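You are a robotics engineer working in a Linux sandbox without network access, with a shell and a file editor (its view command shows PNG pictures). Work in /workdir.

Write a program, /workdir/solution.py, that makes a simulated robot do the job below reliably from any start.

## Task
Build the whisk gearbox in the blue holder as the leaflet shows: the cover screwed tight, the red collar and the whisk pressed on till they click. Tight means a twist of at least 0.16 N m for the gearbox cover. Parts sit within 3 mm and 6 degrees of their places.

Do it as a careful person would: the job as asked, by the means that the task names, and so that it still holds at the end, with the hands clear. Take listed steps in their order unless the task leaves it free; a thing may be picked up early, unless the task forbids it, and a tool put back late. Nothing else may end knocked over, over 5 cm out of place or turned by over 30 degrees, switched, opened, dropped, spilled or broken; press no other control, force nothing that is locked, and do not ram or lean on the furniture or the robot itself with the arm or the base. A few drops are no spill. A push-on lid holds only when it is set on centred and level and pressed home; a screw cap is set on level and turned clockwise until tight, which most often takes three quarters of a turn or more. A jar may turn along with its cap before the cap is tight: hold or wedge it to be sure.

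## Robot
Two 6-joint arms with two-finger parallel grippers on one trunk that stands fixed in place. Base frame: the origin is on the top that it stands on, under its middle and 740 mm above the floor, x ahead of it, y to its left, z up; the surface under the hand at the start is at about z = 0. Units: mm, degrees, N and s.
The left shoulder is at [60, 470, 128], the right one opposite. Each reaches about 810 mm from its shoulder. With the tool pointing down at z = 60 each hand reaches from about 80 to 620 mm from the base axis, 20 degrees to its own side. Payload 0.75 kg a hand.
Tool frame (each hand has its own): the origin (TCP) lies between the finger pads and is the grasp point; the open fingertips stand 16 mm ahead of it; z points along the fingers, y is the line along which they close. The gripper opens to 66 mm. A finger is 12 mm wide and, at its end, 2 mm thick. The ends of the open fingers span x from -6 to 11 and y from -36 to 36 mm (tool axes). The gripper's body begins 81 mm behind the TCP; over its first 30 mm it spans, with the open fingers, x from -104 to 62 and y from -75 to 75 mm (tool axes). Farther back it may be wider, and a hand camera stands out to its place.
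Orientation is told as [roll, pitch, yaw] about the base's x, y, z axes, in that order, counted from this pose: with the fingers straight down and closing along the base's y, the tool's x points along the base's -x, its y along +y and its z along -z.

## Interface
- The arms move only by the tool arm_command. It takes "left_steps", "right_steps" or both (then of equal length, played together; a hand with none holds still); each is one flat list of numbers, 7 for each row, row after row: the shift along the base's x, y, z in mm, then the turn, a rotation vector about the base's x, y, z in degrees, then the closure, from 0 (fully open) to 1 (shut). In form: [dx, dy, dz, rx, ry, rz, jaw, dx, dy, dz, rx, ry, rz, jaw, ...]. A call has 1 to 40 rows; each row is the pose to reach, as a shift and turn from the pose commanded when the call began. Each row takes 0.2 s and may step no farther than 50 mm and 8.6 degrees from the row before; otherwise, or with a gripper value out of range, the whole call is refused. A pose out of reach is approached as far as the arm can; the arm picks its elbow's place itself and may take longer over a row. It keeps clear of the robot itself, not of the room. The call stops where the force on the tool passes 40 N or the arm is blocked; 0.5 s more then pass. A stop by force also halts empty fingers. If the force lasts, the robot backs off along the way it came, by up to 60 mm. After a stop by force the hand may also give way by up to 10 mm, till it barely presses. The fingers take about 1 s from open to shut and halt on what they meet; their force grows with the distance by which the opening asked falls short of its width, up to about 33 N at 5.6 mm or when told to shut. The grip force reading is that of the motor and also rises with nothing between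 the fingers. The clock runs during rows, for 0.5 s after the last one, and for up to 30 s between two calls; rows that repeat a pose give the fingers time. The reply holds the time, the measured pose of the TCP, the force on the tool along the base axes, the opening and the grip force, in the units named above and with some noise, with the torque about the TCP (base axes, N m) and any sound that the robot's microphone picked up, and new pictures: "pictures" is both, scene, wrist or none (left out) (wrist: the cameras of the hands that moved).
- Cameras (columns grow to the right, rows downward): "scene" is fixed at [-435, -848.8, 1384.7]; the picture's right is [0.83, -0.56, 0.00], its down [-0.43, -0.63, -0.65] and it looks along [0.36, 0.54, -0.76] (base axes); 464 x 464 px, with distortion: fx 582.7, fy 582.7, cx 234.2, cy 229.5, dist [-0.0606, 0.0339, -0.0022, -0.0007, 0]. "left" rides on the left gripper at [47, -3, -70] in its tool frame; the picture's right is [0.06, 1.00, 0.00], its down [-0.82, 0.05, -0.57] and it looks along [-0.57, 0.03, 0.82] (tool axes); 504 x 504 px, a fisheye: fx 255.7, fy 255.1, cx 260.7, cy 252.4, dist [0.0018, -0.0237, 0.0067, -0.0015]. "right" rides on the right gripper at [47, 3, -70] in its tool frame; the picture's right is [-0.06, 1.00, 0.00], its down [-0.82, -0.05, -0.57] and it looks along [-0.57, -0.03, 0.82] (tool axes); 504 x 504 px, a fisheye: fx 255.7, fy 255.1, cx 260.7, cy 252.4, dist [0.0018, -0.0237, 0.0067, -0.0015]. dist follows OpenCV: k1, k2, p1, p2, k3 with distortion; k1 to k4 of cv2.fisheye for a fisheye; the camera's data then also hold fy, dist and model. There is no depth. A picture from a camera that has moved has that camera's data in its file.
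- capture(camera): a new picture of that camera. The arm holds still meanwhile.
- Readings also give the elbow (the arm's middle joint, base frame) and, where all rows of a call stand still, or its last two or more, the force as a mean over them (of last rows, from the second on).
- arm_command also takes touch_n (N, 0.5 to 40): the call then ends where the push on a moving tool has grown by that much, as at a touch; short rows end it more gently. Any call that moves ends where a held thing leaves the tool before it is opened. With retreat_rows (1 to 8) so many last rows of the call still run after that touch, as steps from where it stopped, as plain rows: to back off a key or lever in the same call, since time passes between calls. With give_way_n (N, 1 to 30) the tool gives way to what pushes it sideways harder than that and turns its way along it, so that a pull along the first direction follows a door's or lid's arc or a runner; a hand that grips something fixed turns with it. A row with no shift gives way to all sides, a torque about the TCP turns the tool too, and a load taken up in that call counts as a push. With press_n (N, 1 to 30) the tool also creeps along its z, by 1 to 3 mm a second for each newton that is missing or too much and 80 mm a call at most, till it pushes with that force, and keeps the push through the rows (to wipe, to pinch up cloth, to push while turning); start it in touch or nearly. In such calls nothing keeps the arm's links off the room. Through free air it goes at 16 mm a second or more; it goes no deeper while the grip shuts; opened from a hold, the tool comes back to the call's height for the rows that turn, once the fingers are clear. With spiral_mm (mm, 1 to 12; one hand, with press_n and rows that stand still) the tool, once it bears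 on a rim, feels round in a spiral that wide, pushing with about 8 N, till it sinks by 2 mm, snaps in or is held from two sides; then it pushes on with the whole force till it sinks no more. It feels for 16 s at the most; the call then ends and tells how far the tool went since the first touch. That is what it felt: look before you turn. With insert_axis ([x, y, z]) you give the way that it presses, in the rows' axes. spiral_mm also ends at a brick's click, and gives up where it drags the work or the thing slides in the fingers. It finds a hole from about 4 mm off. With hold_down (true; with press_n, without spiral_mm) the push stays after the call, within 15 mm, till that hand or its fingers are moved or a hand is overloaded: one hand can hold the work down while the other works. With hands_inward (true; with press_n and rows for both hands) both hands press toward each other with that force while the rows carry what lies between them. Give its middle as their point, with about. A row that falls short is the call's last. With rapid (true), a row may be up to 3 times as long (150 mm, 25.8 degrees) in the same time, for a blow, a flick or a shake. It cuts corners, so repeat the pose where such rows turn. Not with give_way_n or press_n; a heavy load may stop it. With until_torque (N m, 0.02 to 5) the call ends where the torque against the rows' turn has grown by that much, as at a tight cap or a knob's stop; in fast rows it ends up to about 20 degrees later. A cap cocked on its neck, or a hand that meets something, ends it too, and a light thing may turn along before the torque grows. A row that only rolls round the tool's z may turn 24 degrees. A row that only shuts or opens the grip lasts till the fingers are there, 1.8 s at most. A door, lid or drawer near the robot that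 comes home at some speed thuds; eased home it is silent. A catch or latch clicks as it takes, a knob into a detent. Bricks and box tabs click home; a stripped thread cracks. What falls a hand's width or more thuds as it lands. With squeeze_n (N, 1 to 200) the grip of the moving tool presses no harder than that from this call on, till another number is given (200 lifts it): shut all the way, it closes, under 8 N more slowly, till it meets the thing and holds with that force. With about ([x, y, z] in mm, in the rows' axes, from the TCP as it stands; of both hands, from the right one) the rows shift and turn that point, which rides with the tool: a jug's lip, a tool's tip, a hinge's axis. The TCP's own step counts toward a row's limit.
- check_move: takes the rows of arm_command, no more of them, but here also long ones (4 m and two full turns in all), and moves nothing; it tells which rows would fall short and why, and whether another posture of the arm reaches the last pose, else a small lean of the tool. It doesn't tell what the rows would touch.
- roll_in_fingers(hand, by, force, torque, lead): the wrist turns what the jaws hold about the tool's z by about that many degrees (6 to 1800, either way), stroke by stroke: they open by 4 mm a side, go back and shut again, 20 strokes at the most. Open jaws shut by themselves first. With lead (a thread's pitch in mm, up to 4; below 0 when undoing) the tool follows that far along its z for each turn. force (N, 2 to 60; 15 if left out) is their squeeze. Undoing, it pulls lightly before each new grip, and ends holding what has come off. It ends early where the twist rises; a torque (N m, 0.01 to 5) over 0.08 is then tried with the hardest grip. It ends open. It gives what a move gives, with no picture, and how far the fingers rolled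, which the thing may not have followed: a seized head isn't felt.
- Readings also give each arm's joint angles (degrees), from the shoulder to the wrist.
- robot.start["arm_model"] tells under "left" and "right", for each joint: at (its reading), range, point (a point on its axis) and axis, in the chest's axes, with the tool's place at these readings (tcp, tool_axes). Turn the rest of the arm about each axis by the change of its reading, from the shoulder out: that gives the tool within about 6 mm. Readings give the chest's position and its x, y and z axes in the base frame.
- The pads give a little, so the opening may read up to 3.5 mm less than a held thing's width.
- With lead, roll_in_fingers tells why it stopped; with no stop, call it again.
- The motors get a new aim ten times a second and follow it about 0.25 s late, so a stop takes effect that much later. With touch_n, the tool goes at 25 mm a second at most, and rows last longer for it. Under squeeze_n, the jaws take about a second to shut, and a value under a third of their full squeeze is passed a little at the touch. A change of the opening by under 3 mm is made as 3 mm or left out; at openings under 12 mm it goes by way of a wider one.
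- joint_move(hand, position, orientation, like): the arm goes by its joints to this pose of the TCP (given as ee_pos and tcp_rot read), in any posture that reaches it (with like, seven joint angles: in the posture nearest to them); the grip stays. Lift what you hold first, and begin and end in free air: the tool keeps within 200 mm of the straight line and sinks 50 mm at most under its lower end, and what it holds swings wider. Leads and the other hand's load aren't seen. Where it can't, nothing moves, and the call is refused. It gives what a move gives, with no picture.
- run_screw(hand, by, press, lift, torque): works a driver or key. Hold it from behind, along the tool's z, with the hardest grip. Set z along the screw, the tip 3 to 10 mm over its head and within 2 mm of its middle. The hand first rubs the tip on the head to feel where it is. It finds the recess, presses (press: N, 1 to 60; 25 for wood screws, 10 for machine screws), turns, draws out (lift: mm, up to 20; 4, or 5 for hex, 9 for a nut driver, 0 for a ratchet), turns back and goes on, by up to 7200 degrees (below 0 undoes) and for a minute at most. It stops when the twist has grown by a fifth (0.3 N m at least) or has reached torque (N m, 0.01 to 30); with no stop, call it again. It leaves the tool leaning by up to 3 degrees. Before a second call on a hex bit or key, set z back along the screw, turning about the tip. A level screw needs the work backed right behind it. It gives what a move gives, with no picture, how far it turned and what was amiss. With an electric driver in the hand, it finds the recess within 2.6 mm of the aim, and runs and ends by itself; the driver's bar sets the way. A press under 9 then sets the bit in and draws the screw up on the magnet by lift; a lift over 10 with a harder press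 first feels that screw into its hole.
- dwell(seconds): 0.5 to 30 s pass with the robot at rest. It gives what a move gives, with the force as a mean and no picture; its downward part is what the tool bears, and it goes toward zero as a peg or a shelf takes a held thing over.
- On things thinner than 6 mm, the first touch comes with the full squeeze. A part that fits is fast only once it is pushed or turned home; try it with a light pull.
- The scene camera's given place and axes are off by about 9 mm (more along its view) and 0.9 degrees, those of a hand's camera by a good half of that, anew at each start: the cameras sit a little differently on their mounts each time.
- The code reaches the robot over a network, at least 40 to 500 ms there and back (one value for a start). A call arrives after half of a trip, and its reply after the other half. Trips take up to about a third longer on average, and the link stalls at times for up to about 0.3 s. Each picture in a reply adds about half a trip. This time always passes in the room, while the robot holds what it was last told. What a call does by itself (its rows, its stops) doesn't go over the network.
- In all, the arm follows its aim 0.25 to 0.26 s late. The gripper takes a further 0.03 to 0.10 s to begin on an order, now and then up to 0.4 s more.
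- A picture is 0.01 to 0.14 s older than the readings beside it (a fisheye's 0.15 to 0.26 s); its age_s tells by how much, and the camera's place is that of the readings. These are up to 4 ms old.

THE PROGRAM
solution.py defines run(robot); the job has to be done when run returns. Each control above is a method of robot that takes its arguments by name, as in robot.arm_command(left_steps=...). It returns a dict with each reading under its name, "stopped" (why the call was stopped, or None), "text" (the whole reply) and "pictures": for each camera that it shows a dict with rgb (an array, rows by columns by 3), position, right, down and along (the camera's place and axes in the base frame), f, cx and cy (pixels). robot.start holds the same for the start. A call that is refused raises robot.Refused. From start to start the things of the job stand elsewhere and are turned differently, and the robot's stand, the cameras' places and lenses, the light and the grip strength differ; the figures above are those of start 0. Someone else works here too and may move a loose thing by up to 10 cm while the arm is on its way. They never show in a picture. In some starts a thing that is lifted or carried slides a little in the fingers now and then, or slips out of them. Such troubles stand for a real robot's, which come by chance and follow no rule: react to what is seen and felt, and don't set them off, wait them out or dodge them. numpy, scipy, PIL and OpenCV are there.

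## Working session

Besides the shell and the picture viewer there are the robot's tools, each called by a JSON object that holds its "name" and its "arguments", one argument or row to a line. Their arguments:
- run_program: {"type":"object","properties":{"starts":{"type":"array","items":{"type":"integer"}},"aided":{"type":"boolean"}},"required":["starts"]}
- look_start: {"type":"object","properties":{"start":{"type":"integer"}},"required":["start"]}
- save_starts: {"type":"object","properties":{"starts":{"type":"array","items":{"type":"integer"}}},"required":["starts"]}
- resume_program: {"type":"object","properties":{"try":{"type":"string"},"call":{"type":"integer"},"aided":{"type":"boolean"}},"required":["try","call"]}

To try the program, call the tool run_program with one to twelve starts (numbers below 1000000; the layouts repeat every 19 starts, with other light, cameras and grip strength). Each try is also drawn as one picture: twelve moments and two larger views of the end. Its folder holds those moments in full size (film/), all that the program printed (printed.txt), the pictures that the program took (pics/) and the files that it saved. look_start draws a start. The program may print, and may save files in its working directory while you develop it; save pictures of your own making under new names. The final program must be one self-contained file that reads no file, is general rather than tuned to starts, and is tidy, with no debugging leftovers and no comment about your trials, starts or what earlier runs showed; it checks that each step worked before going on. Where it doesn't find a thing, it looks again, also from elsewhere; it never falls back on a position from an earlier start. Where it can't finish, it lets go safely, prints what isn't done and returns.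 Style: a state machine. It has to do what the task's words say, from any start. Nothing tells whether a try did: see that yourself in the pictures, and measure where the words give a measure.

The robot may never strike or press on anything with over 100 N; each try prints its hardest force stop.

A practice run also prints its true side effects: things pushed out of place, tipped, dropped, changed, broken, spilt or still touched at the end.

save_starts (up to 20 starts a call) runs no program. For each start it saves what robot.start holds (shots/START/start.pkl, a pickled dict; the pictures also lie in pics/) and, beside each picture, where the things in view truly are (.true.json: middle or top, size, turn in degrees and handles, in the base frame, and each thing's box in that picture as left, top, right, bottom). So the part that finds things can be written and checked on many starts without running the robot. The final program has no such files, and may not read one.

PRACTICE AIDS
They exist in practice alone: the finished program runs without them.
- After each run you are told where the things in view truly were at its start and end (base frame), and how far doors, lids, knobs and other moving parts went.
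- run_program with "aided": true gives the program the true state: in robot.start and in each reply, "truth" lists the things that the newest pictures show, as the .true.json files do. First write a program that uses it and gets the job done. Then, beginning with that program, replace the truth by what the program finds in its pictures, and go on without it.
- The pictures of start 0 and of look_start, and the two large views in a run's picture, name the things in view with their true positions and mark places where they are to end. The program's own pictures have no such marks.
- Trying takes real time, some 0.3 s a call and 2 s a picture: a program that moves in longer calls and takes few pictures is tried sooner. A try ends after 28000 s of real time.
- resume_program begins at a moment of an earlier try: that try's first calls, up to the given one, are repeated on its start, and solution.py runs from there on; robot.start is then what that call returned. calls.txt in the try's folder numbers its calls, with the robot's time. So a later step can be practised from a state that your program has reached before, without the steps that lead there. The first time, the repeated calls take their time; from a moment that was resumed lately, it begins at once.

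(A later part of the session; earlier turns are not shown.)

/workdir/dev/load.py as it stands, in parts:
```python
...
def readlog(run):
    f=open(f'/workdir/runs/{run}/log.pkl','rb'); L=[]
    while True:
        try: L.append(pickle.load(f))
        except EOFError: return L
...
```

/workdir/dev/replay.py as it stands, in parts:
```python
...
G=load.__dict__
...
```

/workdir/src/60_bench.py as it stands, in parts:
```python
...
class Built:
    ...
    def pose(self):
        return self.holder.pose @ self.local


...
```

```bash
cd /workdir; cat src/60_bench.py; cat dev/trace.py dev/y1.py dev/replay.py dev/show.py dev/tr.py dev/build.sh
```

```text
# ---------------------------------------------------------------- the bench

# How well a part must show to be sure of it, to be worth a closer look, and to be confirmed from close by.
SURE, LIKELY, CONFIRMED = 0.45, 0.3, 0.25


class Thing:
    """A loose part and where it is."""

    def __init__(self, part, pose):
        self.part, self.pose = part, pose

    @property
    def shape(self):
        return self.part.shape if is_upright(self.pose) else self.part.fallen or self.part.shape


class Built:
    """A part in the holder; local is its place in the holder's frame, and done tells that it needs no more work."""

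    def __init__(self, part, holder, local):
        self.part, self.shape, self.holder, self.local, self.done = part, part.shape, holder, local, False

    @property
    def pose(self):
        return self.holder.pose @ self.local


class Bench:
    """What is known of the things on the bench."""

    def __init__(self):
        self.belief = Belief()
        self.holder = Holder(self.belief)
        self.block = Box(self.belief, (22, 70), 18, 18, RED + BRIGHT, [('bare', 44, 92), (None, 30, 80), ('pale', 17, 63)])
        self.boxes = [self.block] + [
            Box(self.belief, (110, 116), 17, 4, colour, [('bare', 140, 146), (None, 120, 126), (kind, 104, 110)])
            for kind, colour in (('blue', BLUE), ('pale', RED + BRIGHT))]
        self.robot = [Obstacle(Pose([-10, 0, 0]), top, radius=radius) for radius, top in ((55, 65), (45, 120), (28, 600))]
        self.robot += [Obstacle(Pose([x, side * 470, 0]), top, radius=radius) for side in (1, -1)
                       for x, radius, top in ((60, 105, 30), (60, 85, 190), (-80, 85, 60))]
        self.leaflet = []
        self.loose, self.built, self.refuted = [], [], []
        self.surveyed = self.clicked = False

    def learn(self, view, afresh, load):
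        """Calibrates the view's arm by the fixtures that show in it; afresh, they are sought all over it."""
        fixtures, sighted = [self.holder] + self.boxes, {}
        self.holder.built = [(length(thing.local.p[:2]) + radius, thing.local.p[2] + top)
                             for thing in self.built for radius, top in thing.shape.drums]
        if afresh:
            above = Map([view], 18, 3.0)
            for fixture in fixtures:
                pose, score = above.match(fixture.looks, np.arange(-44, 45, 4))
                if score > 0.84:
                    sighted[fixture] = pose
        hints = {fixture: view.project(pose(fixture.rim.points)) for fixture, pose in sighted.items()}
        for box in self.boxes:
            self.belief.loosen(box.slot, [0.2, 0.2, 0.05])
        near = [fixture for fixture, pose in sighted.items() if length(pose.p - fixture.pose.p) < 70]
        view.eye.learn(view, [fixture for fixture in fixtures if fixture.known], {key: hints[key] for key in near}, load)
        for fixture, pose in sighted.items():
            if fixture not in view.matched and (fixture in self.boxes or not fixture.known):
                before, known, matched = self.belief.saved(), fixture.known, view.matched
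                fixture.put(pose)
                view.eye.learn(view, [fixture], {fixture: hints[fixture]}, load)
                if view.matched.get(fixture, (0, 0))[1] < 25:
                    self.belief.restore(before)
                    fixture.known = known
                view.matched.update(matched)

    def heights(self, points):
        """The height of what lies under these points, loose things left out."""
        heights = np.zeros(np.shape(points)[:-1])
        for fixture in self.boxes + [self.holder]:
            if fixture is self.holder:
                heights[(np.abs(fixture.pose.inverse()(points)[..., :2]) < fixture.PLATE).all(-1)] = fixture.PLATE_TOP
            heights[fixture.covers(points)] = fixture.top
            heights[fixture.covers(points, -6)] = fixture.floor
        return heights

    def obstacles(self, *but):
        """Everything known to stand on the bench, but for these things and fixtures."""
        obstacles = self.robot + self.leaflet
        for fixture in [self.holder] + self.boxes:
            obstacles += fixture.obstacles() if fixture.known and fixture not in but else []
        for thing in self.loose + self.built:
            obstacles += thing.shape.obstacles(thing.pose) if thing not in but else []
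            if thing.part is DECK and thing in self.built:
                obstacles += [Obstacle(Pose(pin), BLACK_PLANET.meet, radius=2) for pin in thing.pose(Holder.PINS)]
        return Obstacles(obstacles)

    def free_spots(self, thing):
        """Poses on the bench or in a tray in which a thing that was taken up can be set down, each with its cost."""
        obstacles, spots = self.obstacles(), []
        half = 0 if is_upright(thing.pose) and thing.part is not WHISK else thing.shape.height / 2
        shape = thing.shape
        for place in np.array([[x, y, 0] for x in range(110, 440, 35) for y in range(-280, 281, 35)], float):
            for direction in range(0, 360, 30):
                line = place + np.outer(np.linspace(-half, half, 15), towards(direction))
                room = obstacles.clearances(line).min() - shape.radius
                if room > 8 and np.ptp(self.heights(line)) == 0:
                    spots.append((length(place - thing.pose.p) / 100 + (40 / room) ** 2, place, direction))
        spots.sort(key=lambda spot: spot[0])
        return [(cost, shape.resting(place, direction, self.heights)) for cost, place, direction in spots[:150]]

    # -------------------------------------------------------- finding

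    def find_leaflet(self, views):
        """The leaflet is what leans back behind a long straight foot."""
        above = Map(views, 0, 3.0)
        above.seen *= above.points[..., 0] > self.holder.pose.p[0] + 60
        pose, score = above.match([('bare', 8, 205, -14), ('taken', 25, 205, 28)], np.arange(-30, 31, 2), 0.3)
        self.leaflet = [Obstacle(pose + 100 * pose.R[:, 0], 270, (105, 225), lean=0.6)] if score > 0.6 else []

    def sightings(self, part, views):
        """Poses in which a part of this kind shows in the views, each with how well it shows."""
        shape, found = part.shape, []
        poses = shape.candidates(views, self.heights, self.obstacles(self.block) if part is WHISK else self.obstacles())
        if part is WHISK:
            poses += [Pose(self.block.pose([0, y, 7])) for y in (-42.5, 42.5) if self.block.known]
            poses += [thing.pose.at_height(WHISK.seat) for thing in self.built if thing.part is COLLAR]
        for pose in poses:
            hull = shape.hull(pose)
            showing = [view for view in views if view.is_clear(view.project(hull)).mean() > 0.7]
            blur = {view: length(pose.p - view.pose.p) ** 2 / view.pose.p[2] for view in showing}
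            showing = [view for view in sorted(showing, key=blur.get)[:3] if blur[view] < min(1400, 1.7 * min(blur.values()))]
            if not showing:
                continue
            if is_upright(pose):
                fits = [shape.refit(view, pose, self.heights, 5) for view in showing]
            else:
                fits = [shape.climb(showing[:2], pose, self.heights, 4)] * len(showing)
            score = np.mean(sorted(shape.presence(view, fit) for view, fit in zip(showing, fits))[-2:])
            refutals = sum(old.part is part and length(old.pose.p - fits[0].p) < 8 for old in self.refuted)
            if refutals <= (score > SURE) and Obstacles(self.robot).clearances(shape.hull(fits[0])).min() > -10:
                like_screw = part is WHITE_PLANET and length(self.holder.pose(Holder.SCREWS) - fits[0].p).min() < 7
                found.append((score * (0.4 if like_screw else 1), Thing(part, fits[0])))
        return found

    def find(self, wanted, views, least):
        """Seeks those of the wanted parts in the views whose places are not known; tells if the first one's now is."""
        missing = list(wanted)
        for thing in self.loose:
            missing.remove(thing.part)
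        for kinds in ([part for part in PARTS if part is not WHISK], [WHISK]):
            found = [pair for part in kinds if part in missing for pair in self.sightings(part, views)]
            for score, thing in sorted(found, key=lambda pair: -pair[0]):
                apart = thing.part is WHISK or all(
                    length((thing.pose.p - other.pose.p)[:2]) > thing.shape.radius + other.shape.radius - 4
                    for other in self.loose if other.part is not WHISK)
                if score > least and thing.part in missing and apart:
                    missing.remove(thing.part)
                    self.loose.append(thing)
        return any(thing.part is wanted[0] for thing in self.loose)

    def survey(self, wanted, views):
        """Seeks the leaflet and all wanted parts anew, with the views placed as is now believed."""
        for view in views:
            view.eye.place(view)
        self.loose = []
        self.find_leaflet(views)
        self.find(wanted, views, LIKELY)

    def forget_absent(self, view):
        """Forgets the loose things that would show well in the view but do not."""
        for thing in list(self.loose):
            shape = thing.shape
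            if view.is_clear(view.project(shape.hull(thing.pose))).all() and length(thing.pose.p - view.pose.p) < 330:
                pose = thing.pose if thing.part is WHISK else shape.refit(view, thing.pose, self.heights, 5)
                if shape.presence(view, pose) < 0.12:
                    self.loose.remove(thing)

    def confirm(self, thing, view, span):
        """Measures where a loose thing is and whether it has fallen over, and tells whether it shows there."""
        shape, fallen = thing.shape, thing.part.fallen
        pose = shape.refit(view, thing.pose, self.heights, span)
        if thing.part is DECK:
            pose = by_pins(view, pose, 60)
        presence = max(shape.presence(view, pose), LIKELY * shape.boldest(view, pose))
        if fallen and shape is not fallen and shape.sized(view, pose)[1] < 0.7:
            lying = fallen.near(view, pose(shape.height * Z), self.heights)
            if fallen.presence(view, lying) > CONFIRMED:
                pose, presence = lying, 1.0
        if presence > CONFIRMED:
            thing.pose = shape.gauged(view, pose) if is_upright(pose) else pose
        return presence > CONFIRMED

    def refute(self, thing):
        """Gives up a loose thing; what was seen there will be less readily taken for it again."""
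        self.loose.remove(thing)
        self.refuted.append(thing)

    # -------------------------------------------------------- the build

    def sight_built(self, thing, view):
        """Where a built part shows in the view, the share of its edges that fit there, and the view without later parts."""
        later = self.built[self.built.index(thing) + 1:]
        view = view.without(*(other.shape.hull(other.pose) for other in later))
        frame = Pose(thing.pose.p, turn(heading(thing.pose.p - view.pose.p) * Z))
        spans = (0.05 if thing.part is COLLAR and thing.done else 2.5, 2.5, 0.1)
        return *thing.part.seated.locate(view, thing.pose, spans, frame), view

    def shift_of(self, part, view):
        """How far a built part, which has some play, sits beside its place; None if it does not show well."""
        thing = next(thing for thing in self.built if thing.part is part)
        pose, fit, _ = self.sight_built(thing, view)
        return (pose.p - thing.pose.p) * (1 - Z) if fit > 0.4 else None

    def showing(self, thing, view):
        """How well a built part shows in its place, from 0 to 1."""
        pose, _, view = self.sight_built(thing, view)
        return max(thing.part.seated.presence(view, pose), thing.shape.colouring(view, pose))
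import time, types
def _key(o): return '%.2f_%.1f_%.1f' % (o['clock'], o['left_ee_pos'][0], o['right_ee_pos'][0])
class _P(pickle.Pickler):
    def persistent_id(s, o):
        if isinstance(o, Logged): return ('robot',)
        if isinstance(o, Part): return ('part', PARTS.index(o))
        if isinstance(o, type) and globals().get(o.__name__) is o: return ('class', o.__name__)
        if isinstance(o, types.MethodType) and isinstance(o.__self__, Build): return ('method', o.__name__)
class _U(pickle.Unpickler):
    def persistent_load(s, k):
        return s.robot if k[0] == 'robot' else PARTS[k[1]] if k[0] == 'part' else globals()[k[1]] if k[0] == 'class' else k[1]
def load_state(path, robot):
    u = _U(open(path, 'rb')); u.robot = robot; return u.load()
def said(a): return ' | '.join(l for l in a.reply['text'].split('\n') if not l.startswith(('stops so', 'left_', 'right_', 'chest', 'right joints allow', 'left joints', 'right joints', 'clock', 'truth')))[:300]
def truth_of(robot, name, near):
    c = [t for t in robot.truth if t['name'] == name]
    if not c: return None
    return min(c, key=lambda t: length(np.array(t['centre'][:2]) - near[:2]))
SEEN = []
def tell(b, robot, name):
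    a = b.arm; s = f'{robot.n:4d} t{robot.last["clock"]:6.1f} {name:10s}'; seen = ' '.join(SEEN); SEEN.clear()
    if name in ('next_step', 'complete'): return
    if b.thing is None or name in ('search', 'survey', 'finish'):
        return note(s, [(t.part.name[:7], t.pose.p.round().astype(int).tolist()) for t in b.bench.loose] if name in ('search', 'survey') else '')
    part = b.bench.built[-1].part if name in ('screw', 'press', 'reach_top', 'reach_cover') else b.part
    s += f' {part.name[:12]:12s} {a.side[0]} op{a.opening:5.1f} F{a.reading("force")}'
    if name in ('approach', 'close_in', 'grasp', 'put_down', 'carry', 'reach_top', 'reach_cover'): s += f' lean{np.degrees(np.arccos(-a.tool.R[2, 2])):.0f}'
    if name in ('approach', 'close_in', 'put_down'): s += f' at{b.thing.pose.p}' + ('' if is_upright(b.thing.pose) else f' lying{heading(b.thing.pose.R[:, 2]):.0f}')
    if name == 'grasp': s += f' held{b.held.p}' + ('' if b.direct else ' INDIRECT')
    if name in ('carry', 'aim', 'land', 'push_in', 'lift_again'):
        s += f' miss{b.miss()} held{b.held.p} tilt{np.degrees(np.arccos(min(1, (a.tool @ b.held).R[2, 2]))):.1f}'
    if name == 'screw': s += f' turned{b.turned}'
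    t = truth_of(robot, part.name, a.tool.p) if robot.truth else None
    if t: s += f' TRUE{[int(c) for c in t["centre"]]} z{int(t["foot_top_z"][0])} tilt{t["tilt"]} yaw{int(t["yaw"])}'
    note(s, seen, said(a) if name in ('land', 'press', 'screw', 'push_in') else '')
def _spy_on(cls, name, show):
    plain = getattr(cls, name)
    def spied(self, *a, **k):
        o = plain(self, *a, **k); SEEN.append(show(o, self, *a)); return o
    setattr(cls, name, spied)
_spy_on(Bench, 'confirm', lambda o, s, t, v, *a: f'presence{t.shape.presence(v, t.pose):.2f}{"" if o else " NO"}')
_spy_on(Bench, 'sight_built', lambda o, s, t, v: f'{t.part.name[:4]}{s.holder.pose.R.T @ (o[0].p - t.pose.p)}fit{o[1]:.2f}')
_spy_on(Whisk, 'crown', lambda o, *a: f'crown{o}')
_spy_on(Bench, 'showing', lambda o, *a: f'showing{o:.2f}')
def run(robot):
    T0 = time.time()
    robot = Logged(robot); os.makedirs('/tmp/states', exist_ok=True)
    if robot.start['clock'] > 0:
        off = lambda f: np.abs((np.array(os.path.basename(f)[:-4].split('_'), float) - np.array(_key(robot.start).split('_'), float)) * [10, 1, 1]).sum()
        path = min(glob.glob('/tmp/states/*.pkl'), key=off); assert off(path) < 1.5, 'no state saved here'
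        name, b = load_state(path, robot); state = getattr(b, name)
    else:
        b = Build(robot); state = b.survey
    b = globals().get('on_start', lambda b: b)(b)
    while state:
        if b.troubles > MOST_TROUBLES: state = b.finish
        name = state.__name__
        for path in (f'/tmp/states/{_key(robot.last)}.pkl', f'state_{robot.n}.pkl'):
            if robot.n and not os.path.exists(path):
                with open(path, 'wb') as f: _P(f).dump((name, b))
        t0 = time.process_time()
        try:
            state = state(); tell(b, robot, name)
        except (Trouble, robot.Refused) as trouble:
            note(robot.n, 'TROUBLE in', name, trouble, *SEEN); SEEN.clear()
            try: state = b.recover(trouble)
            except Exception: note(traceback.format_exc()); return
        except Exception: note(traceback.format_exc()); return
        if time.process_time() - t0 > 8: note('     cpu', round(time.process_time() - t0))
        if (robot.n > 800 or time.time() - T0 > 4200) and state and state.__name__ != 'finish': note('WATCHDOG'); state = b.finish
        if globals().get('stop_at', lambda b, s: False)(b, state): return note('stopped as planned', robot.n)
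_follow = Arm.follow
def _traced_follow(self, poses, *a, **k):
    _follow(self, poses, *a, **k); self.last_error = poses[-1].gap(self.tool)
    with open('moves.txt', 'a') as f: print(self.robot.n, self.side[0], len(poses), 'goal', poses[-1].p, 'err', self.last_error, 'F', self.reading('force'), 'op', self.opening, 'q', self.joints, {k: v for k, v in k.items() if k in ('push', 'contact')} or '', said(self)[:80], file=f)
Arm.follow = _traced_follow
def on_start(b):
    return b
from load import *
import load, io, contextlib
G=load.__dict__
class Done(BaseException): pass
class Fake:
    class Refused(Exception): pass
    def __init__(s,L,i=0,stop=None): s.L=L; s.start=L[0][2]; s.n=i; s.stop=stop or len(L)-1; s.truth={}; s.last=L[i][2]
    def __getattr__(s,name):
        if name.startswith('__'): raise AttributeError(name)
        def call(**k):
            s.n+=1
            if s.n>s.stop: raise Done()
            n,_,o=s.L[s.n]
            if n!=name: print('diverged at',s.n,n,name); raise Done()
            if 'refused' in o: raise s.Refused(o['refused'])
            if o.get('truth'): s.truth=o['truth']
            if 'left_ee_pos' in o: s.last=o
            return o
        return call
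os.makedirs('/tmp/rp',exist_ok=True); _c=os.getcwd(); os.chdir('/tmp/rp')
for _f in ('hook','trace'): exec(compile(open(f'/workdir/dev/{_f}.py').read(),_f,'exec'),G)
os.chdir(_c); G['note']=print; np.set_printoptions(precision=1)
VIEWS={}
_look=Arm.look
def _spy(self,*a,**k):
    v=_look(self,*a,**k); VIEWS[self.robot.n]=v; return v
Arm.look=_spy
def restore(run,n,stop=None):
    "the Build at call n of the run, on a fake robot; and its next state"
    R=Fake(readlog(run),n,stop); name,b=G['load_state'](f'/workdir/runs/{run}/state_{n}.pkl',R); b.__dict__={**dict(shift=np.zeros(3),standing=False,doubtful=False),**b.__dict__}; return b,getattr(b,name)
def play(run,n,stop=None,states=99,quiet=False):
    b,state=restore(run,n,stop)
    try:
        for _ in range(states):
            name=state.__name__; state=state()
            if not quiet: G['tell'](b,b.robot,name)
            if not state: break
    except Done: pass
    except Trouble as t: print('trouble',t)
    return b
def zoom(v,p,half=60,sc=4,pts=(),flip=True):
    im=draw(v,pts,sc=sc,r=14); c=np.clip(v.project(np.asarray(p,float)).astype(int),half,504-half)
    im=im[(c[1]-half)*sc:(c[1]+half)*sc,(c[0]-half)*sc:(c[0]+half)*sc]; return np.ascontiguousarray(im[::-1,::-1] if flip else im)
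"show.py RUN n1 n2 ... : the wrist pictures of these calls side by side (upside down), with truth of a named thing"
import sys; sys.path.insert(0,'/workdir/dev')
from load import *
from PIL import Image
L=readlog(sys.argv[1]); ims=[]
for n in map(int,sys.argv[2:]):
    for h,p in (L[n][2].get('pictures') or {}).items():
        im=np.ascontiguousarray(p['rgb'][20:440,60:460]); cv2.putText(im,f'{n} {h}',(5,15),0,.5,(255,255,0)); ims.append(im)
while len(ims)>4 and len(ims)%4: ims.append(ims[0]*0)
Image.fromarray(np.vstack([np.hstack(ims[i:i+4]) for i in range(0,len(ims),4)])).save('/workdir/v/a.png')
"tr.py RUN first last name... : truth of named things per call, when it changes"
import sys; sys.path.insert(0,'/workdir/dev')
from load import *
L=readlog(sys.argv[1]); last={}
for n in range(int(sys.argv[2]),min(len(L),int(sys.argv[3])+1)):
    o=L[n][2]; s=''
    for name in sys.argv[4:]:
        c=[t for t in o.get('truth') or [] if name in t['name'] and 'tray' not in t['name'] and 'block' not in t['name']]
        d=' '.join(f"{[int(x) for x in t['centre']]}z{int(t['foot_top_z'][0])} t{t['tilt']} y{int(t['yaw'])}" for t in c)
        if c and d!=last.get(name): s+=f' {name}:{d}'; last[name]=d
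    if s: print(n,s)
#!/bin/bash
# build.sh [extra dev files...] : src/*.py + hooks + extras -> solution.py
cd /workdir; python - "$@" <<'PY'
import sys,glob
parts=[open(f).read().strip('\n') for f in sorted(glob.glob('src/*.py'))]
if len(sys.argv)>1: parts+=[open('dev/'+f+'.py').read().strip('\n') for f in ['hook']+sys.argv[1:]]
open('solution.py','w').write('\n\n\n'.join(parts)+'\n')
PY
python -m py_compile solution.py && wc -l solution.py
```

```bash
cd /workdir; head -24 runs/033_start57/out.txt | cut -c1-260; python dev/tr.py 033_start57 0 50 pinion
```

```text
  20 t  67.1 survey     [('black p', [296, 303, 4]), ('yellow ', [125, -210, 4]), ('black p', [303, 238, 4]), ('brass p', [447, 180, 0]), ('black p', [310, 174, 4]), ('white p', [249, 168, 4]), ('gearbox', [255, -260, 4]), ('white p', [242, 232, 4]), ('nose co
     cpu 49
24 TROUBLE in approach the brass pinion is not where it was seen presence0.01 NO
  25 t  99.0 back_off   brass pinion l op 23.2 F[ 0.7 -0.5  3. ] TRUE[473, 253, 9] z0 tilt180 yaw-91  
  25 t  99.0 approach   brass pinion l op 23.2 F[ 0.7 -0.5  3. ] lean37 at[446.7 180.5  -0. ] TRUE[473, 253, 9] z0 tilt180 yaw-91  
  27 t 105.3 search     [('black p', [296, 303, 4]), ('yellow ', [125, -210, 4]), ('black p', [303, 238, 4]), ('black p', [310, 174, 4]), ('white p', [249, 168, 4]), ('gearbox', [255, -260, 4]), ('white p', [242, 232, 4]), ('nose co', [372, 180, 4]), ('white p
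  29 t 117.4 approach   brass pinion l op 30.1 F[1.2 0.2 2.6] lean37 at[484.  243.3  -5.9] TRUE[473, 253, 9] z0 tilt180 yaw-91 presence0.93 
  30 t 119.8 close_in   brass pinion l op 30.1 F[-6.6  1.1  2.4] lean38 at[484.5 243.   -6.5] TRUE[473, 253, 9] z0 tilt180 yaw-91 presence0.90 
  32 t 123.4 grasp      brass pinion l op  9.9 F[-7.2  1.5  2.2] lean38 held[-4.6  0.1 23.9] TRUE[473, 253, 9] z0 tilt180 yaw-91  
  34 t 130.3 carry      brass pinion l op  9.9 F[ 1.1 -2.   3.3] lean38 miss[ 1.1  0.1 16.5] held[-4.6  0.1 23.9] tilt0.3 TRUE[251, 10, 68] z59 tilt180 yaw178  
  35 t 132.5 aim        brass pinion l op  9.9 F[ 7.7 -9.7  0.9] miss[ 2.4 -0.2 13.3] held[-4.1  0.1 23. ] tilt0.3 TRUE[252, 10, 64] z55 tilt180 yaw178  
  36 t 134.0 lift_again brass pinion l op  9.9 F[ 10.3 -13.   -0.8] miss[ 0.6  0.4 12.4] held[-4.1  0.1 23. ] tilt0.4 TRUE[250, 11, 63] z54 tilt180 yaw178  
  38 t 137.3 aim        brass pinion l op  9.9 F[-7.3 10.1  1.3] miss[0.3 0.3 1.4] held[-3.9  0.1 22.6] tilt0.2 TRUE[250, 10, 52] z43 tilt180 yaw174  
  39 t 139.0 land       brass pinion l op  9.9 F[-0.8  1.2  2.8] miss[ 0.8  0.2 -2.6] held[-3.9  0.1 22.6] tilt0.3 TRUE[251, 10, 48] z39 tilt179 yaw174  
  42 t 143.9 release    brass pinion l op 16.9 F[  8.3 -10.   -0.6] TRUE[251, 10, 45] z36 tilt180 yaw172 bras[-1.7  3.8 -0. ]fit0.52 showing0.89 
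  44 t 151.4 approach   white planet l op 31.0 F[-0.2 -0.3  2.9] lean1 at[250.9 166.9   4. ] TRUE[240, 174, 9] z4 tilt0 yaw-83 presence0.96 
  45 t 153.8 close_in   white planet l op 31.0 F[ 0.  -1.1  3.3] lean1 at[250.9 167.    4. ] TRUE[240, 174, 9] z4 tilt0 yaw-83 presence0.93 
  49 t 159.6 grasp      white planet l op 12.1 F[ 0.9 -0.7  6.1] lean0 held[ 4.4 -0.  18.2] TRUE[241, 175, 8] z4 tilt0 yaw-83  
  51 t 165.4 carry      white planet l op 12.1 F[ 1.  -1.3  2.7] lean1 miss[-0.2 -0.4 15.7] held[ 4.4 -0.  18.2] tilt0.7 TRUE[263, 10, 67] z62 tilt0 yaw-9  
  53 t 169.0 aim        white planet l op 12.1 F[ 0.3 -1.   2. ] miss[-0.   0.1  5.5] held[ 4.4 -0.  18.2] tilt0.3 TRUE[263, 10, 56] z52 tilt0 yaw-9  
  55 t 173.4 land       white planet l op 12.1 F[ 2.7 -4.8 13.3] miss[  0.6  -0.7 -10. ] held[ 4.4 -0.  18.2] tilt0.4 TRUE[263, 9, 40] z36 tilt0 yaw-8  
  58 t 178.7 release    white planet l op 22.0 F[ 1.4 -1.3 -5. ] TRUE[263, 10, 41] z36 tilt0 yaw-8 whit[ 0.6 -0.5  0. ]fit1.00 showing0.94 
  60 t 185.4 approach   white planet l op 31.0 F[ 1.1 -0.2  3.8] lean12 at[244.4 232.5   4. ] TRUE[233, 239, 9] z4 tilt0 yaw-83 presence0.94 
  61 t 187.5 close_in   white planet l op 31.0 F[ 0.5 -1.5  3.9] lean12 at[244.6 232.2   4. ] TRUE[233, 239, 9] z4 tilt0 yaw-83 presence0.92 
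0  pinion:[438, 190, 9]z0 t0 y21
24  pinion:[473, 253, 9]z0 t180 y-91
34  pinion:[251, 10, 68]z59 t180 y178
35  pinion:[252, 10, 64]z55 t180 y178
36  pinion:[250, 11, 63]z54 t180 y178
37  pinion:[250, 12, 54]z45 t179 y174
38  pinion:[250, 10, 52]z43 t180 y174
39  pinion:[251, 10, 48]z39 t179 y174
40  pinion:[251, 10, 48]z39 t180 y174
41  pinion:[251, 10, 45]z36 t180 y172
```

```bash
cd /workdir; awk '$1>=92 && $1<=180' runs/033_start54/out.txt | cut -c1-260
```

```text
  92 t 213.0 carry      white planet l op 12.4 F[ 2.5 -7.3 -1.7] lean12 miss[-1.1  0.2 19.1] held[ 4.6  0.  20.5] tilt0.2 TRUE[243, -100, 72] z68 tilt0 yaw-143  
  93 t 214.9 aim        white planet l op 12.4 F[ 2.  -2.2  2.9] miss[ 0.5 -0.4  1.6] held[ 4.6 -0.  20.5] tilt0.7 TRUE[245, -100, 54] z49 tilt1 yaw-144  
  94 t 217.2 land       white planet l op 12.4 F[ 2.2 -6.5 -1.1] miss[-0.9 -1.6 -6.1] held[ 4.6 -0.  20.5] tilt0.2 TRUE[243, -101, 46] z42 tilt0 yaw-144  
  95 t 219.5 lift_again white planet l op 12.4 F[ 0.7 -3.  -5.3] miss[-0.6  0.1 14.2] held[ 4.6 -0.  20.5] tilt0.2 TRUE[244, -100, 66] z62 tilt0 yaw-144  
 100 t 226.3 aim        white planet l op 12.4 F[-2.5  4.8 -4.2] miss[ 1.8 -1.8 15.9] held[ 4.6 -0.  20.4] tilt0.6 TRUE[247, -101, 67] z62 tilt0 yaw-147  
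 101 t 227.5 lift_again white planet l op 12.4 F[-4.7 13.1 -3.8] miss[-0.5  0.1 20.1] held[ 4.6 -0.  20.4] tilt0.1 TRUE[245, -99, 71] z67 tilt0 yaw-148  
 104 t 231.8 aim        white planet l op 12.4 F[  8.1 -20.4   0.4] miss[-0.   0.8  1.6] held[ 4.6  0.1 20.4] tilt0.1 TRUE[244, -99, 54] z49 tilt0 yaw-140  
 106 t 235.3 land       white planet l op 12.4 F[-2.2  2.1 -3.5] miss[ -0.3  -0.5 -10. ] held[ 4.6  0.1 20.4] tilt0.2 TRUE[244, -101, 42] z38 tilt0 yaw-140  
 109 t 240.2 release    white planet l op 22.5 F[-0.2 -0.3 -5. ] TRUE[243, -101, 41] z36 tilt0 yaw-140 whit[0.2 0.1 0. ]fit0.92 showing0.91 
 113 t 249.4 approach   yellow bell  r op 62.4 F[0.9 0.8 3.4] lean0 at[ 215.1 -303.5    0. ] TRUE[210, -307, 17] z4 tilt0 yaw-74 presence0.90 
 114 t 251.5 close_in   yellow bell  r op 62.4 F[0.  0.4 4.4] lean1 at[ 215.5 -303.2    0.1] TRUE[210, -307, 17] z4 tilt0 yaw-74 presence0.76 
 117 t 255.8 grasp      yellow bell  r op 43.9 F[-0.8 -0.3  4. ] lean0 held[ 3.3 -0.3 21.3] TRUE[210, -307, 17] z4 tilt0 yaw-74  
 119 t 260.2 carry      yellow bell  r op 43.7 F[-1.5 -2.8  2.1] lean1 miss[-0.9 -6.3 16.1] held[ 3.3 -0.3 21.3] tilt1.0 TRUE[245, -97, 80] z67 tilt1 yaw-103  
 124 t 266.2 aim        yellow bell  r op 43.7 F[ 5.4  9.7 -0.9] miss[-0.1  0.4  3.6] held[ 3.  -0.1 21.2] tilt0.4 TRUE[245, -90, 68] z54 tilt1 yaw-104  
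 126 t 270.3 land       yellow bell  r op 43.7 F[ 1.6  3.2 13.4] miss[ 0.6  1.2 -9.5] held[ 3.  -0.1 21.2] tilt0.4 TRUE[245, -90, 55] z38 tilt8 yaw-102  
 129 t 276.6 release    yellow bell  r op 53.5 F[ 0.4 -0.8 -4.8] TRUE[245, -89, 55] z38 tilt9 yaw-102 yell[0.5 0.8 0. ]fit0.53 showing0.70 
 131 t 283.4 approach   pin deck     r op 65.5 F[1.1 1.6 4.4] lean0 at[ 243.4 -402.2    0. ] TRUE[238, -403, 17] z4 tilt0 yaw-74 presence0.45 
 132 t 285.6 close_in   pin deck     r op 65.5 F[-0.2 -0.7  3.2] lean0 at[ 244.2 -401.7    0.1] TRUE[238, -403, 17] z4 tilt0 yaw-74 presence0.43 
 135 t 290.1 grasp      pin deck     r op 50.0 F[-2.2 -0.8  2.9] lean0 held[ 1.2 -0.2 22.3] TRUE[239, -404, 17] z4 tilt0 yaw-74  
 137 t 295.9 carry      pin deck     r op 50.0 F[1.5 1.  2.9] lean1 miss[ 1.7 -0.8 15.3] held[ 1.2 -0.2 22.3] tilt0.7 TRUE[247, -89, 85] z70 tilt3 yaw-126  
 142 t 302.7 aim        pin deck     r op 50.0 F[1.2 1.5 3.4] miss[-0.3 -0.2  2. ] held[ 0.8  0.1 22.2] tilt0.1 TRUE[244, -89, 72] z57 tilt3 yaw-125  
 143 t 305.1 land       pin deck     r op 50.0 F[ 0.8 -0.8 11. ] miss[ 1.1  0.2 -6.5] held[ 0.8  0.1 22.2] tilt0.3 TRUE[246, -88, 63] z48 tilt3 yaw-125  
 144 t 307.4 lift_again pin deck     r op 50.0 F[-0.3 -0.4 -4.6] miss[ 0.2 -0.1 13.6] held[ 0.8  0.1 22.2] tilt0.0 TRUE[245, -89, 83] z69 tilt3 yaw-125  
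 146 t 310.6 aim        pin deck     r op 50.0 F[-0.4  0.9  2.8] miss[ 0.2 -0.   2.9] held[ 0.7 -0.  22.1] tilt0.1 TRUE[244, -87, 72] z58 tilt3 yaw-133  
 148 t 315.3 land       pin deck     r op 50.0 F[-1.8 -1.4 18.9] miss[ 0.8  0.9 -9. ] held[ 0.7 -0.  22.1] tilt0.8 TRUE[245, -86, 61] z44 tilt5 yaw-133  
 149 t 317.7 lift_again pin deck     r op 50.0 F[ 0.   0.  -6.3] miss[-2.  -0.5 13.8] held[ 0.7 -0.  22.1] tilt0.1 TRUE[242, -88, 83] z67 tilt5 yaw-133  
 153 t 322.7 aim        pin deck     r op 50.0 F[3.2 6.6 0.2] miss[0.2 0.6 3.7] held[ 0.2 -0.  22. ] tilt0.3 TRUE[244, -88, 73] z57 tilt6 yaw-121  
 155 t 327.4 land       pin deck     r op 50.0 F[-0.2 -1.2 19. ] miss[ 1.3  1.8 -8.9] held[ 0.2 -0.  22. ] tilt0.8 TRUE[246, -87, 61] z44 tilt6 yaw-121  
 156 t 329.7 lift_again pin deck     r op 50.0 F[-0.6  0.  -6.3] miss[-0.5 -0.8 12.8] held[ 0.2 -0.  22. ] tilt0.1 TRUE[244, -89, 82] z66 tilt5 yaw-121  
 158 t 332.8 aim        pin deck     r op 50.0 F[0.7 2.1 4.1] miss[-0.3 -0.6  3.2] held[ 1.1  0.  22. ] tilt0.2 TRUE[244, -87, 73] z57 tilt5 yaw-134  
 160 t 337.5 land       pin deck     r op 50.0 F[ 0.  -0.6 19.2] miss[ 1.9  1.1 -8.9] held[ 1.1  0.  22. ] tilt1.1 TRUE[246, -86, 61] z44 tilt6 yaw-134  
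 161 t 339.8 lift_again pin deck     r op 50.0 F[-0.1 -0.2 -5.7] miss[-0.   0.3 14.6] held[ 1.1  0.  22. ] tilt0.1 TRUE[244, -86, 84] z68 tilt6 yaw-134  
 164 t 344.1 aim        pin deck     r op 50.0 F[-2.5 -5.   0.8] miss[0.2 0.2 2.1] held[ 0.4  0.1 21.9] tilt0.2 TRUE[245, -89, 71] z55 tilt5 yaw-119  
 166 t 348.8 land       pin deck     r op 50.0 F[-0.9 -2.6 18. ] miss[ 0.6  2.1 -8.8] held[ 0.4  0.1 21.9] tilt1.1 TRUE[246, -87, 61] z44 tilt6 yaw-119  
167 TROUBLE in lift_again the pin deck does not go on
 168 t 352.4 back_off   pin deck     r op 50.0 F[ 0.2  0.2 -4.7] TRUE[245, -91, 85] z69 tilt6 yaw-119  
 174 t 366.8 put_down   pin deck     r op 65.1 F[ 0.1  0.5 -5.9] lean2 at[ 145. -280.    0.] TRUE[140, -278, 24] z-5 tilt28 yaw-71  
176 TROUBLE in approach the pin deck is not where it was seen presence0.05 NO
 177 t 372.4 back_off   pin deck     r op 65.1 F[-0.6  0.3  3.1] TRUE[140, -278, 24] z-5 tilt28 yaw-71  
 177 t 372.4 approach   pin deck     r op 65.1 F[-0.6  0.3  3.1] lean0 at[ 145. -280.    0.] TRUE[140, -278, 24] z-5 tilt28 yaw-71  
```

```bash
cd /workdir; awk '$1>=355 && $1<=392' runs/033_start48/out.txt | cut -c1-260; awk '$1>=362 && $1<=384' runs/033_start48/moves.txt | cut -c1-240
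```

```text
 356 t 822.0 press      nose collar  l op 16.9 F[ 1.3 -2.  -4.8] TRUE[250, 10, 91] z86 tilt0 yaw-98  
 358 t 826.5 approach   wire whisk   l op 31.9 F[ 11.2 -15.8   0.6] lean3 at[355.   51.5  26.3] lying-42 TRUE[405, 2, 24] z-2 tilt93 yaw-40 presence0.46 
 359 t 829.3 close_in   wire whisk   l op 31.9 F[  9.3 -13.   -0.3] lean2 at[356.8  53.8  26.7] lying-44 TRUE[405, 2, 24] z-2 tilt93 yaw-40 presence0.49 
 362 t 833.9 grasp      wire whisk   l op 12.4 F[-3.1  4.5  1.2] lean3 held[32.3 -0.1 10.9] TRUE[405, 2, 24] z-2 tilt93 yaw-29  
 365 t 846.1 carry      wire whisk   l op 12.4 F[0.7 0.  2.4] lean90 miss[ 1.8  0.1 15.3] held[32.3 -0.1 10.9] tilt0.9 TRUE[252, 10, 179] z109 tilt1 yaw29  
 368 t 850.2 aim        wire whisk   l op 12.4 F[ 2.7 -3.1 -2.8] miss[ 0.1 -0.7  4.4] held[32.4 -0.1 10.8] tilt0.1 TRUE[250, 9, 167] z97 tilt1 yaw29 nose[ 0.  -0.   0.2]fit0.92 nose[-0.   0.1 -0.2]fit0.52 
 369 t 852.6 land       wire whisk   l op 12.4 F[-1.1  0.5  7.3] miss[-0.2 -0.8 -5.2] held[32.4 -0.1 10.8] tilt0.5 TRUE[250, 9, 157] z88 tilt0 yaw29  
 371 t 857.3 push_in    wire whisk   l op 12.4 F[-5.3  5.1 13.3] miss[-0.  -1.2 -4.9] held[30.8 -0.  10.8] tilt0.8 TRUE[251, 9, 156] z86 tilt0 yaw29  
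 372 t 859.7 lift_again wire whisk   l op 12.4 F[ 7.2 -7.8 -8.4] miss[-0.3  0.4  9.6] held[30.8 -0.  10.8] tilt0.7 TRUE[250, 9, 170] z100 tilt1 yaw29  
 373 t 861.3 aim        wire whisk   l op 12.4 F[-6.3  5.9  4.4] miss[-1.9 -1.3  9.5] held[30.7  0.2 10.8] tilt1.3 TRUE[250, 10, 170] z100 tilt0 yaw25 nose[ 1.2 -2.2 -0. ]fit0.06 nose[0. 0. 0.]fit0.00 
 374 t 862.8 lift_again wire whisk   l op 12.4 F[ 2.1 -2.4 -7.5] miss[-0.9 -0.2 10.9] held[30.7  0.2 10.8] tilt0.3 TRUE[251, 9, 171] z101 tilt1 yaw25  
 375 t 864.4 aim        wire whisk   l op 12.4 F[ 7.9 -9.1 -4.3] miss[-0.8 -0.2  9.6] held[30.7 -0.  10.8] tilt1.5 TRUE[247, 10, 170] z100 tilt1 yaw33 nose[-0.4  0.9  0. ]fit0.00 nose[-0.8  1.3  0. ]fit0.00 
 376 t 866.0 lift_again wire whisk   l op 12.4 F[ 1.5 -1.6 -7.6] miss[-0.3  0.6 11.1] held[30.7 -0.  10.8] tilt0.3 TRUE[249, 9, 172] z102 tilt1 yaw33  
 378 t 869.1 aim        wire whisk   l op 12.4 F[-4.6  4.1  8.6] miss[-1.1 -0.7  8. ] held[32.1  0.1 10.8] tilt0.7 TRUE[252, 10, 171] z101 tilt0 yaw21 nose[ 0.8 -1.2  0. ]fit0.00 nose[ 0.8 -2.  -0. ]fit0.08 
 379 t 870.5 lift_again wire whisk   l op 12.4 F[ 8.7 -8.9 -5.9] miss[0.2 0.5 9.5] held[32.1  0.1 10.8] tilt0.7 TRUE[253, 10, 172] z102 tilt1 yaw21  
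 380 t 872.5 aim        wire whisk   l op 12.4 F[ 6.8 -7.3 -2.8] miss[ 0.3  0.9 10. ] held[30.7 -0.2 10.8] tilt0.2 TRUE[248, 9, 170] z101 tilt1 yaw37 nose[0. 0. 0.]fit0.00 nose[-0.8  1.   0. ]fit0.02 
381 TROUBLE in lift_again the wire whisk does not go on
 382 t 875.3 back_off   wire whisk   l op 12.4 F[ 1.9 -1.9 -7.8] TRUE[248, 9, 172] z102 tilt1 yaw37  
 388 t 892.1 put_down   wire whisk   l op 27.4 F[ 0.8 -1.2 -4.8] lean10 at[145.  204.2   4.5] lying-90 TRUE[146, 135, 23] z-8 tilt94 yaw-18  
 390 t 895.8 approach   wire whisk   l op 31.3 F[-0.9  5.8 -0.8] lean3 at[151.7 208.8   4.1] lying-95 TRUE[146, 135, 23] z-8 tilt94 yaw-18 presence0.35 
 391 t 898.6 close_in   wire whisk   l op 31.3 F[ 0.3 -1.6  3.8] lean4 at[147.5 203.9   4. ] lying-91 TRUE[146, 135, 23] z-8 tilt94 yaw-18 presence0.36 
364 l 24 goal [232.7 261.9 193.3] err [ 0.2 -0.1  3.9 -0.2 -0.3  0. ] F [-4.2  2.9 -4.2] op 12.4 q [ 43.1 -14.  111.7  11.3  86.4  10.1]  
365 l 24 goal [260.8  17.6 143.3] err [ 2.1 -0.3 -2.7  0.8  0.6  0.1] F [0.7 0.  2.4] op 12.4 q [  42.9   45.6   75.5   83.5  103.5 -118.2]  
365 l 48 goal [260.8  17.6 143.3] err [ 2.1 -0.3 -2.7  0.8  0.6  0.1] F [0.7 0.  2.4] op 12.4 q [  42.9   45.6   75.5   83.5  103.5 -118.2]  
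366 l 4 goal [260.7  17.5 132.8] err [-0.1 -0.7 -1.8  0.5  0.7 -0.2] F [-0.5  1.   1.8] op 12.4 q [  43.1   46.7   75.6   83.3  103.3 -119.2]  
367 l 1 goal [260.6  17.6 128.8] err [ 0.2 -1.   1.3  0.1  0.2 -0. ] F [ 2.2 -2.1  0.5] op 12.4 q [  43.1   46.7   75.7   83.2  103.1 -120.2]  
368 l 1 goal [260.6  17.6 128.8] err [ 0.  -0.7  0.9  0.  -0.1 -0.1] F [ 2.7 -3.1 -2.8] op 12.4 q [  43.1   46.7   75.7   83.   103.  -120.5]  
369 l 7 goal [260.6  17.6 116.3] err [ 0.2 -0.8  3.7 -0.1  0.5 -0. ] F [-1.1  0.5  7.3] op 12.4 q [  43.    48.    75.7   83.2  103.1 -121.5] {'contact': True} 
370 l 6 goal [260.6  17.6 116.3] err [ 0.2 -0.3  2.7 -0.8  0.5  0.2] F [-2.1  0.8 10.1] op 12.4 q [  43.    48.1   76.    83.4  103.1 -122.4] {'contact': True, 'push': 6} 
371 l 6 goal [260.6  17.6 114.7] err [ 0.3 -1.   4.1 -0.6  0.7  0.1] F [-5.3  5.1 13.3] op 12.4 q [  43.    48.3   75.7   83.5  103.2 -121.6] {'contact': True, 'push': 11} 
372 l 5 goal [260.6  17.6 137.7] err [-0.1  0.  -4.4  0.6  0.3 -0.2] F [ 7.2 -7.8 -8.4] op 12.4 q [  43.    46.3   75.8   83.   103.2 -119.2]  
373 l 2 goal [262.1  17.6 128.7] err [-1.7 -0.7  3.9 -0.7  0.5 -0.2] F [-6.3  5.9  4.4] op 12.4 q [  43.6   49.1   70.7   82.4  107.  -118.5]  
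374 l 2 goal [262.2  17.5 137.7] err [-0.8 -0.3 -3.1  0.3  0.2 -0.1] F [ 2.1 -2.4 -7.5] op 12.4 q [  43.5   48.7   70.7   82.   106.7 -116.7]  
375 l 2 goal [259.   17.8 129.3] err [-0.9 -0.1  3.8 -0.5 -0.6 -0.1] F [ 7.9 -9.1 -4.3] op 12.4 q [  42.8   43.6   81.2   84.6   99.7 -123.5]  
376 l 2 goal [259.2  17.5 137.6] err [-0.3  0.5 -2.8  0.3 -0.1 -0.1] F [ 1.5 -1.6 -7.6] op 12.4 q [  42.7   43.4   81.1   84.6   99.6 -121.6]  
377 l 3 goal [263.5  17.7 129.4] err [-0.6 -0.7  3.8 -0.3  0.5 -0.2] F [-8.6  7.5  4.4] op 12.4 q [  43.9   51.9   64.9   81.5  110.6 -115.4]  
378 l 2 goal [263.7  17.3 128.7] err [-0.7 -0.5  4.1 -0.4  0.6 -0.1] F [-4.6  4.1  8.6] op 12.4 q [  43.9   52.    64.9   81.6  110.6 -115.5]  
379 l 2 goal [263.7  17.3 139. ] err [ 0.1  0.1 -4.5  0.7 -0.  -0. ] F [ 8.7 -8.9 -5.9] op 12.4 q [  43.8   51.4   64.9   80.9  110.3 -114.4]  
380 l 4 goal [257.4  17.9 129.8] err [ 0.9  0.   3.6 -0.4 -0.7  0.1] F [ 6.8 -7.3 -2.8] op 12.4 q [  42.4   41.2   85.9   86.5   96.3 -124.7]  
381 l 2 goal [257.6  17.5 137.7] err [-0.1  1.3 -2.8  0.3 -0.  -0. ] F [ 2.3 -1.1 -6.5] op 12.4 q [  42.4   41.    86.    86.5   96.3 -124.4]  
384 l 32 goal [144.9 175.6  40. ] err [ 0.3 -0.   3.3 -0.3 -0.3 -1.1] F [-0.5 -2.1  6.5] op 12.2 q [ 71.7  -3.3 132.8   6.1  41.1 -19.4]  
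```

```bash
cd /workdir; head -3 runs/033_start54/out.txt | cut -c1-900; cat > /tmp/a.py <<'E'
import sys; sys.path.insert(0,'/workdir/dev')
from replay import *
for run in sorted(glob.glob('/workdir/runs/03[123]_*')):
    run=os.path.basename(run)
    ns=sorted(int(f.split('_')[-1][:-4]) for f in glob.glob(f'/workdir/runs/{run}/state_*.pkl'))
    if not ns: continue
    L=readlog(run)
    out=[]
    for n in (ns[0],):
        name,b=G['load_state'](f'/workdir/runs/{run}/state_{n}.pkl',None)
        out.append([(x.pose.p[:2].round().tolist() if x.known else None) for x in b.bench.boxes])
    tr=[(t['name'][:14],[int(c) for c in t['centre'][:2]],int(t['yaw'])) for t in L[0][2].get('truth',[]) if 'tray' in t['name'] or 'block' in t['name']]
    print(run,out,tr)
E
python /tmp/a.py
```

```text
  20 t  62.0 survey     [('black p', [220, 185, 4]), ('nose co', [272, 112, 4]), ('white p', [169, 259, 4]), ('white p', [149, 130, 4]), ('yellow ', [210, -307, 0]), ('black p', [209, 122, 4]), ('black p', [230, 250, 4]), ('white p', [159, 195, 4]), ('brass p', [363, 8, 0]), ('spindle', [282, 176, 4]), ('brass b', [292, 241, 4]), ('gearbox', [332, -378, 0]), ('spindle', [303, -279, 0]), ('pin dec', [239, -405, 0]), ('wire wh', [398, -174, 5])]
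     cpu 47
  22 t  85.4 approach   brass pinion r op 30.0 F[0.4 1.4 3.5] lean37 at[361.8   6.9  -1. ] TRUE[361, 7, 9] z0 tilt0 yaw-162 presence0.34 
031_start1 [[[325.0, -39.0], [158.0, 215.0], [243.0, -295.0]]] []
031_start11 [[[330.0, 6.0], [278.0, 259.0], [300.0, -213.0]]] [('white gear tra', [303, -212], -91)]
031_start17 [[[262.0, 124.0], [271.0, 343.0], [198.0, -103.0]]] [('blue gear tray', [274, 348], -90)]
031_start2 [[[394.0, 2.0], [268.0, 260.0], [306.0, -257.0]]] [('white gear tra', [307, -256], -85)]
031_start3 [[[367.0, 10.0], [253.0, 291.0], [234.0, -262.0]]] [('blue gear tray', [262, 290], -83)]
031_start4 [[[245.0, -23.0], [253.0, 224.0], [196.0, -271.0]]] []
032_start10 [[[368.0, 34.0], [301.0, 269.0], [292.0, -244.0]]] [('blue gear tray', [306, 266], -82)]
032_start11 [[[330.0, 7.0], [278.0, 260.0], [300.0, -213.0]]] [('white gear tra', [303, -212], -91)]
032_start12 [[[393.0, 61.0], [263.0, 319.0], [275.0, -207.0]]] [('whisk block', [398, 52], -94)]
032_start13 [[[376.0, 11.0], [227.0, 279.0], [209.0, -244.0]]] [('whisk block', [375, 10], -90)]
032_start14 [[[281.0, -51.0], [272.0, 182.0], [267.0, -296.0]]] [('blue gear tray', [277, 182], -108)]
032_start15 [[[308.0, -40.0], [184.0, 210.0], [260.0, -298.0]]] []
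032_start17 [[[263.0, 123.0], [272.0, 343.0], [198.0, -103.0]]] [('blue gear tray', [274, 348], -90)]
032_start2 [[[394.0, 2.0], [268.0, 260.0], [306.0, -257.0]]] [('white gear tra', [307, -256], -85)]
032_start4 [[[245.0, -22.0], [253.0, 224.0], [197.0, -271.0]]] []
032_start6 [[[319.0, -36.0], [211.0, 235.0], [234.0, -287.0]]] [('whisk block', [325, -40], -90)]
032_start7 [[[365.0, 10.0], [302.0, 236.0], [220.0, -243.0]]] [('blue gear tray', [310, 235], -90)]
032_start8 [[[374.0, -94.0], [276.0, 173.0], [317.0, -359.0]]] [('blue gear tray', [275, 178], -92)]
033_start39 [[[325.0, -39.0], [159.0, 217.0], [243.0, -294.0]]] [('whisk block', [325, -40], -90)]
033_start41 [[[367.0, 9.0], [254.0, 290.0], [233.0, -262.0]]] [('whisk block', [375, 10], -90)]
033_start42 [[[246.0, -20.0], [253.0, 226.0], [198.0, -269.0]]] [('whisk block', [251, -18], -88)]
033_start43 [[[375.0, 15.0], [176.0, 246.0], [217.0, -242.0]]] [('whisk block', [375, 10], -90)]
033_start47 [[[338.0, 19.0], [308.0, 279.0], [170.0, -228.0]]] [('blue gear tray', [317, 281], -105)]
033_start48 [[[369.0, 34.0], [302.0, 268.0], [293.0, -244.0]]] [('blue gear tray', [306, 266], -82)]
033_start49 [[[330.0, 8.0], [278.0, 260.0], [300.0, -211.0]]] [('whisk block', [336, 7], -97)]
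033_start50 [[[392.0, 59.0], [264.0, 319.0], [274.0, -208.0]]] []
033_start51 [[[376.0, 10.0], [229.0, 278.0], [209.0, -245.0]]] []
033_start54 [[None, [220.0, 185.0], None]] [('whisk block', [375, -90], -90)]
033_start56 [[[275.0, 12.0], [205.0, 227.0], [147.0, -234.0]]] []
033_start57 [[[369.0, 5.0], [303.0, 240.0], [188.0, -236.0]]] [('whisk block', [364, 13], -98)]
```

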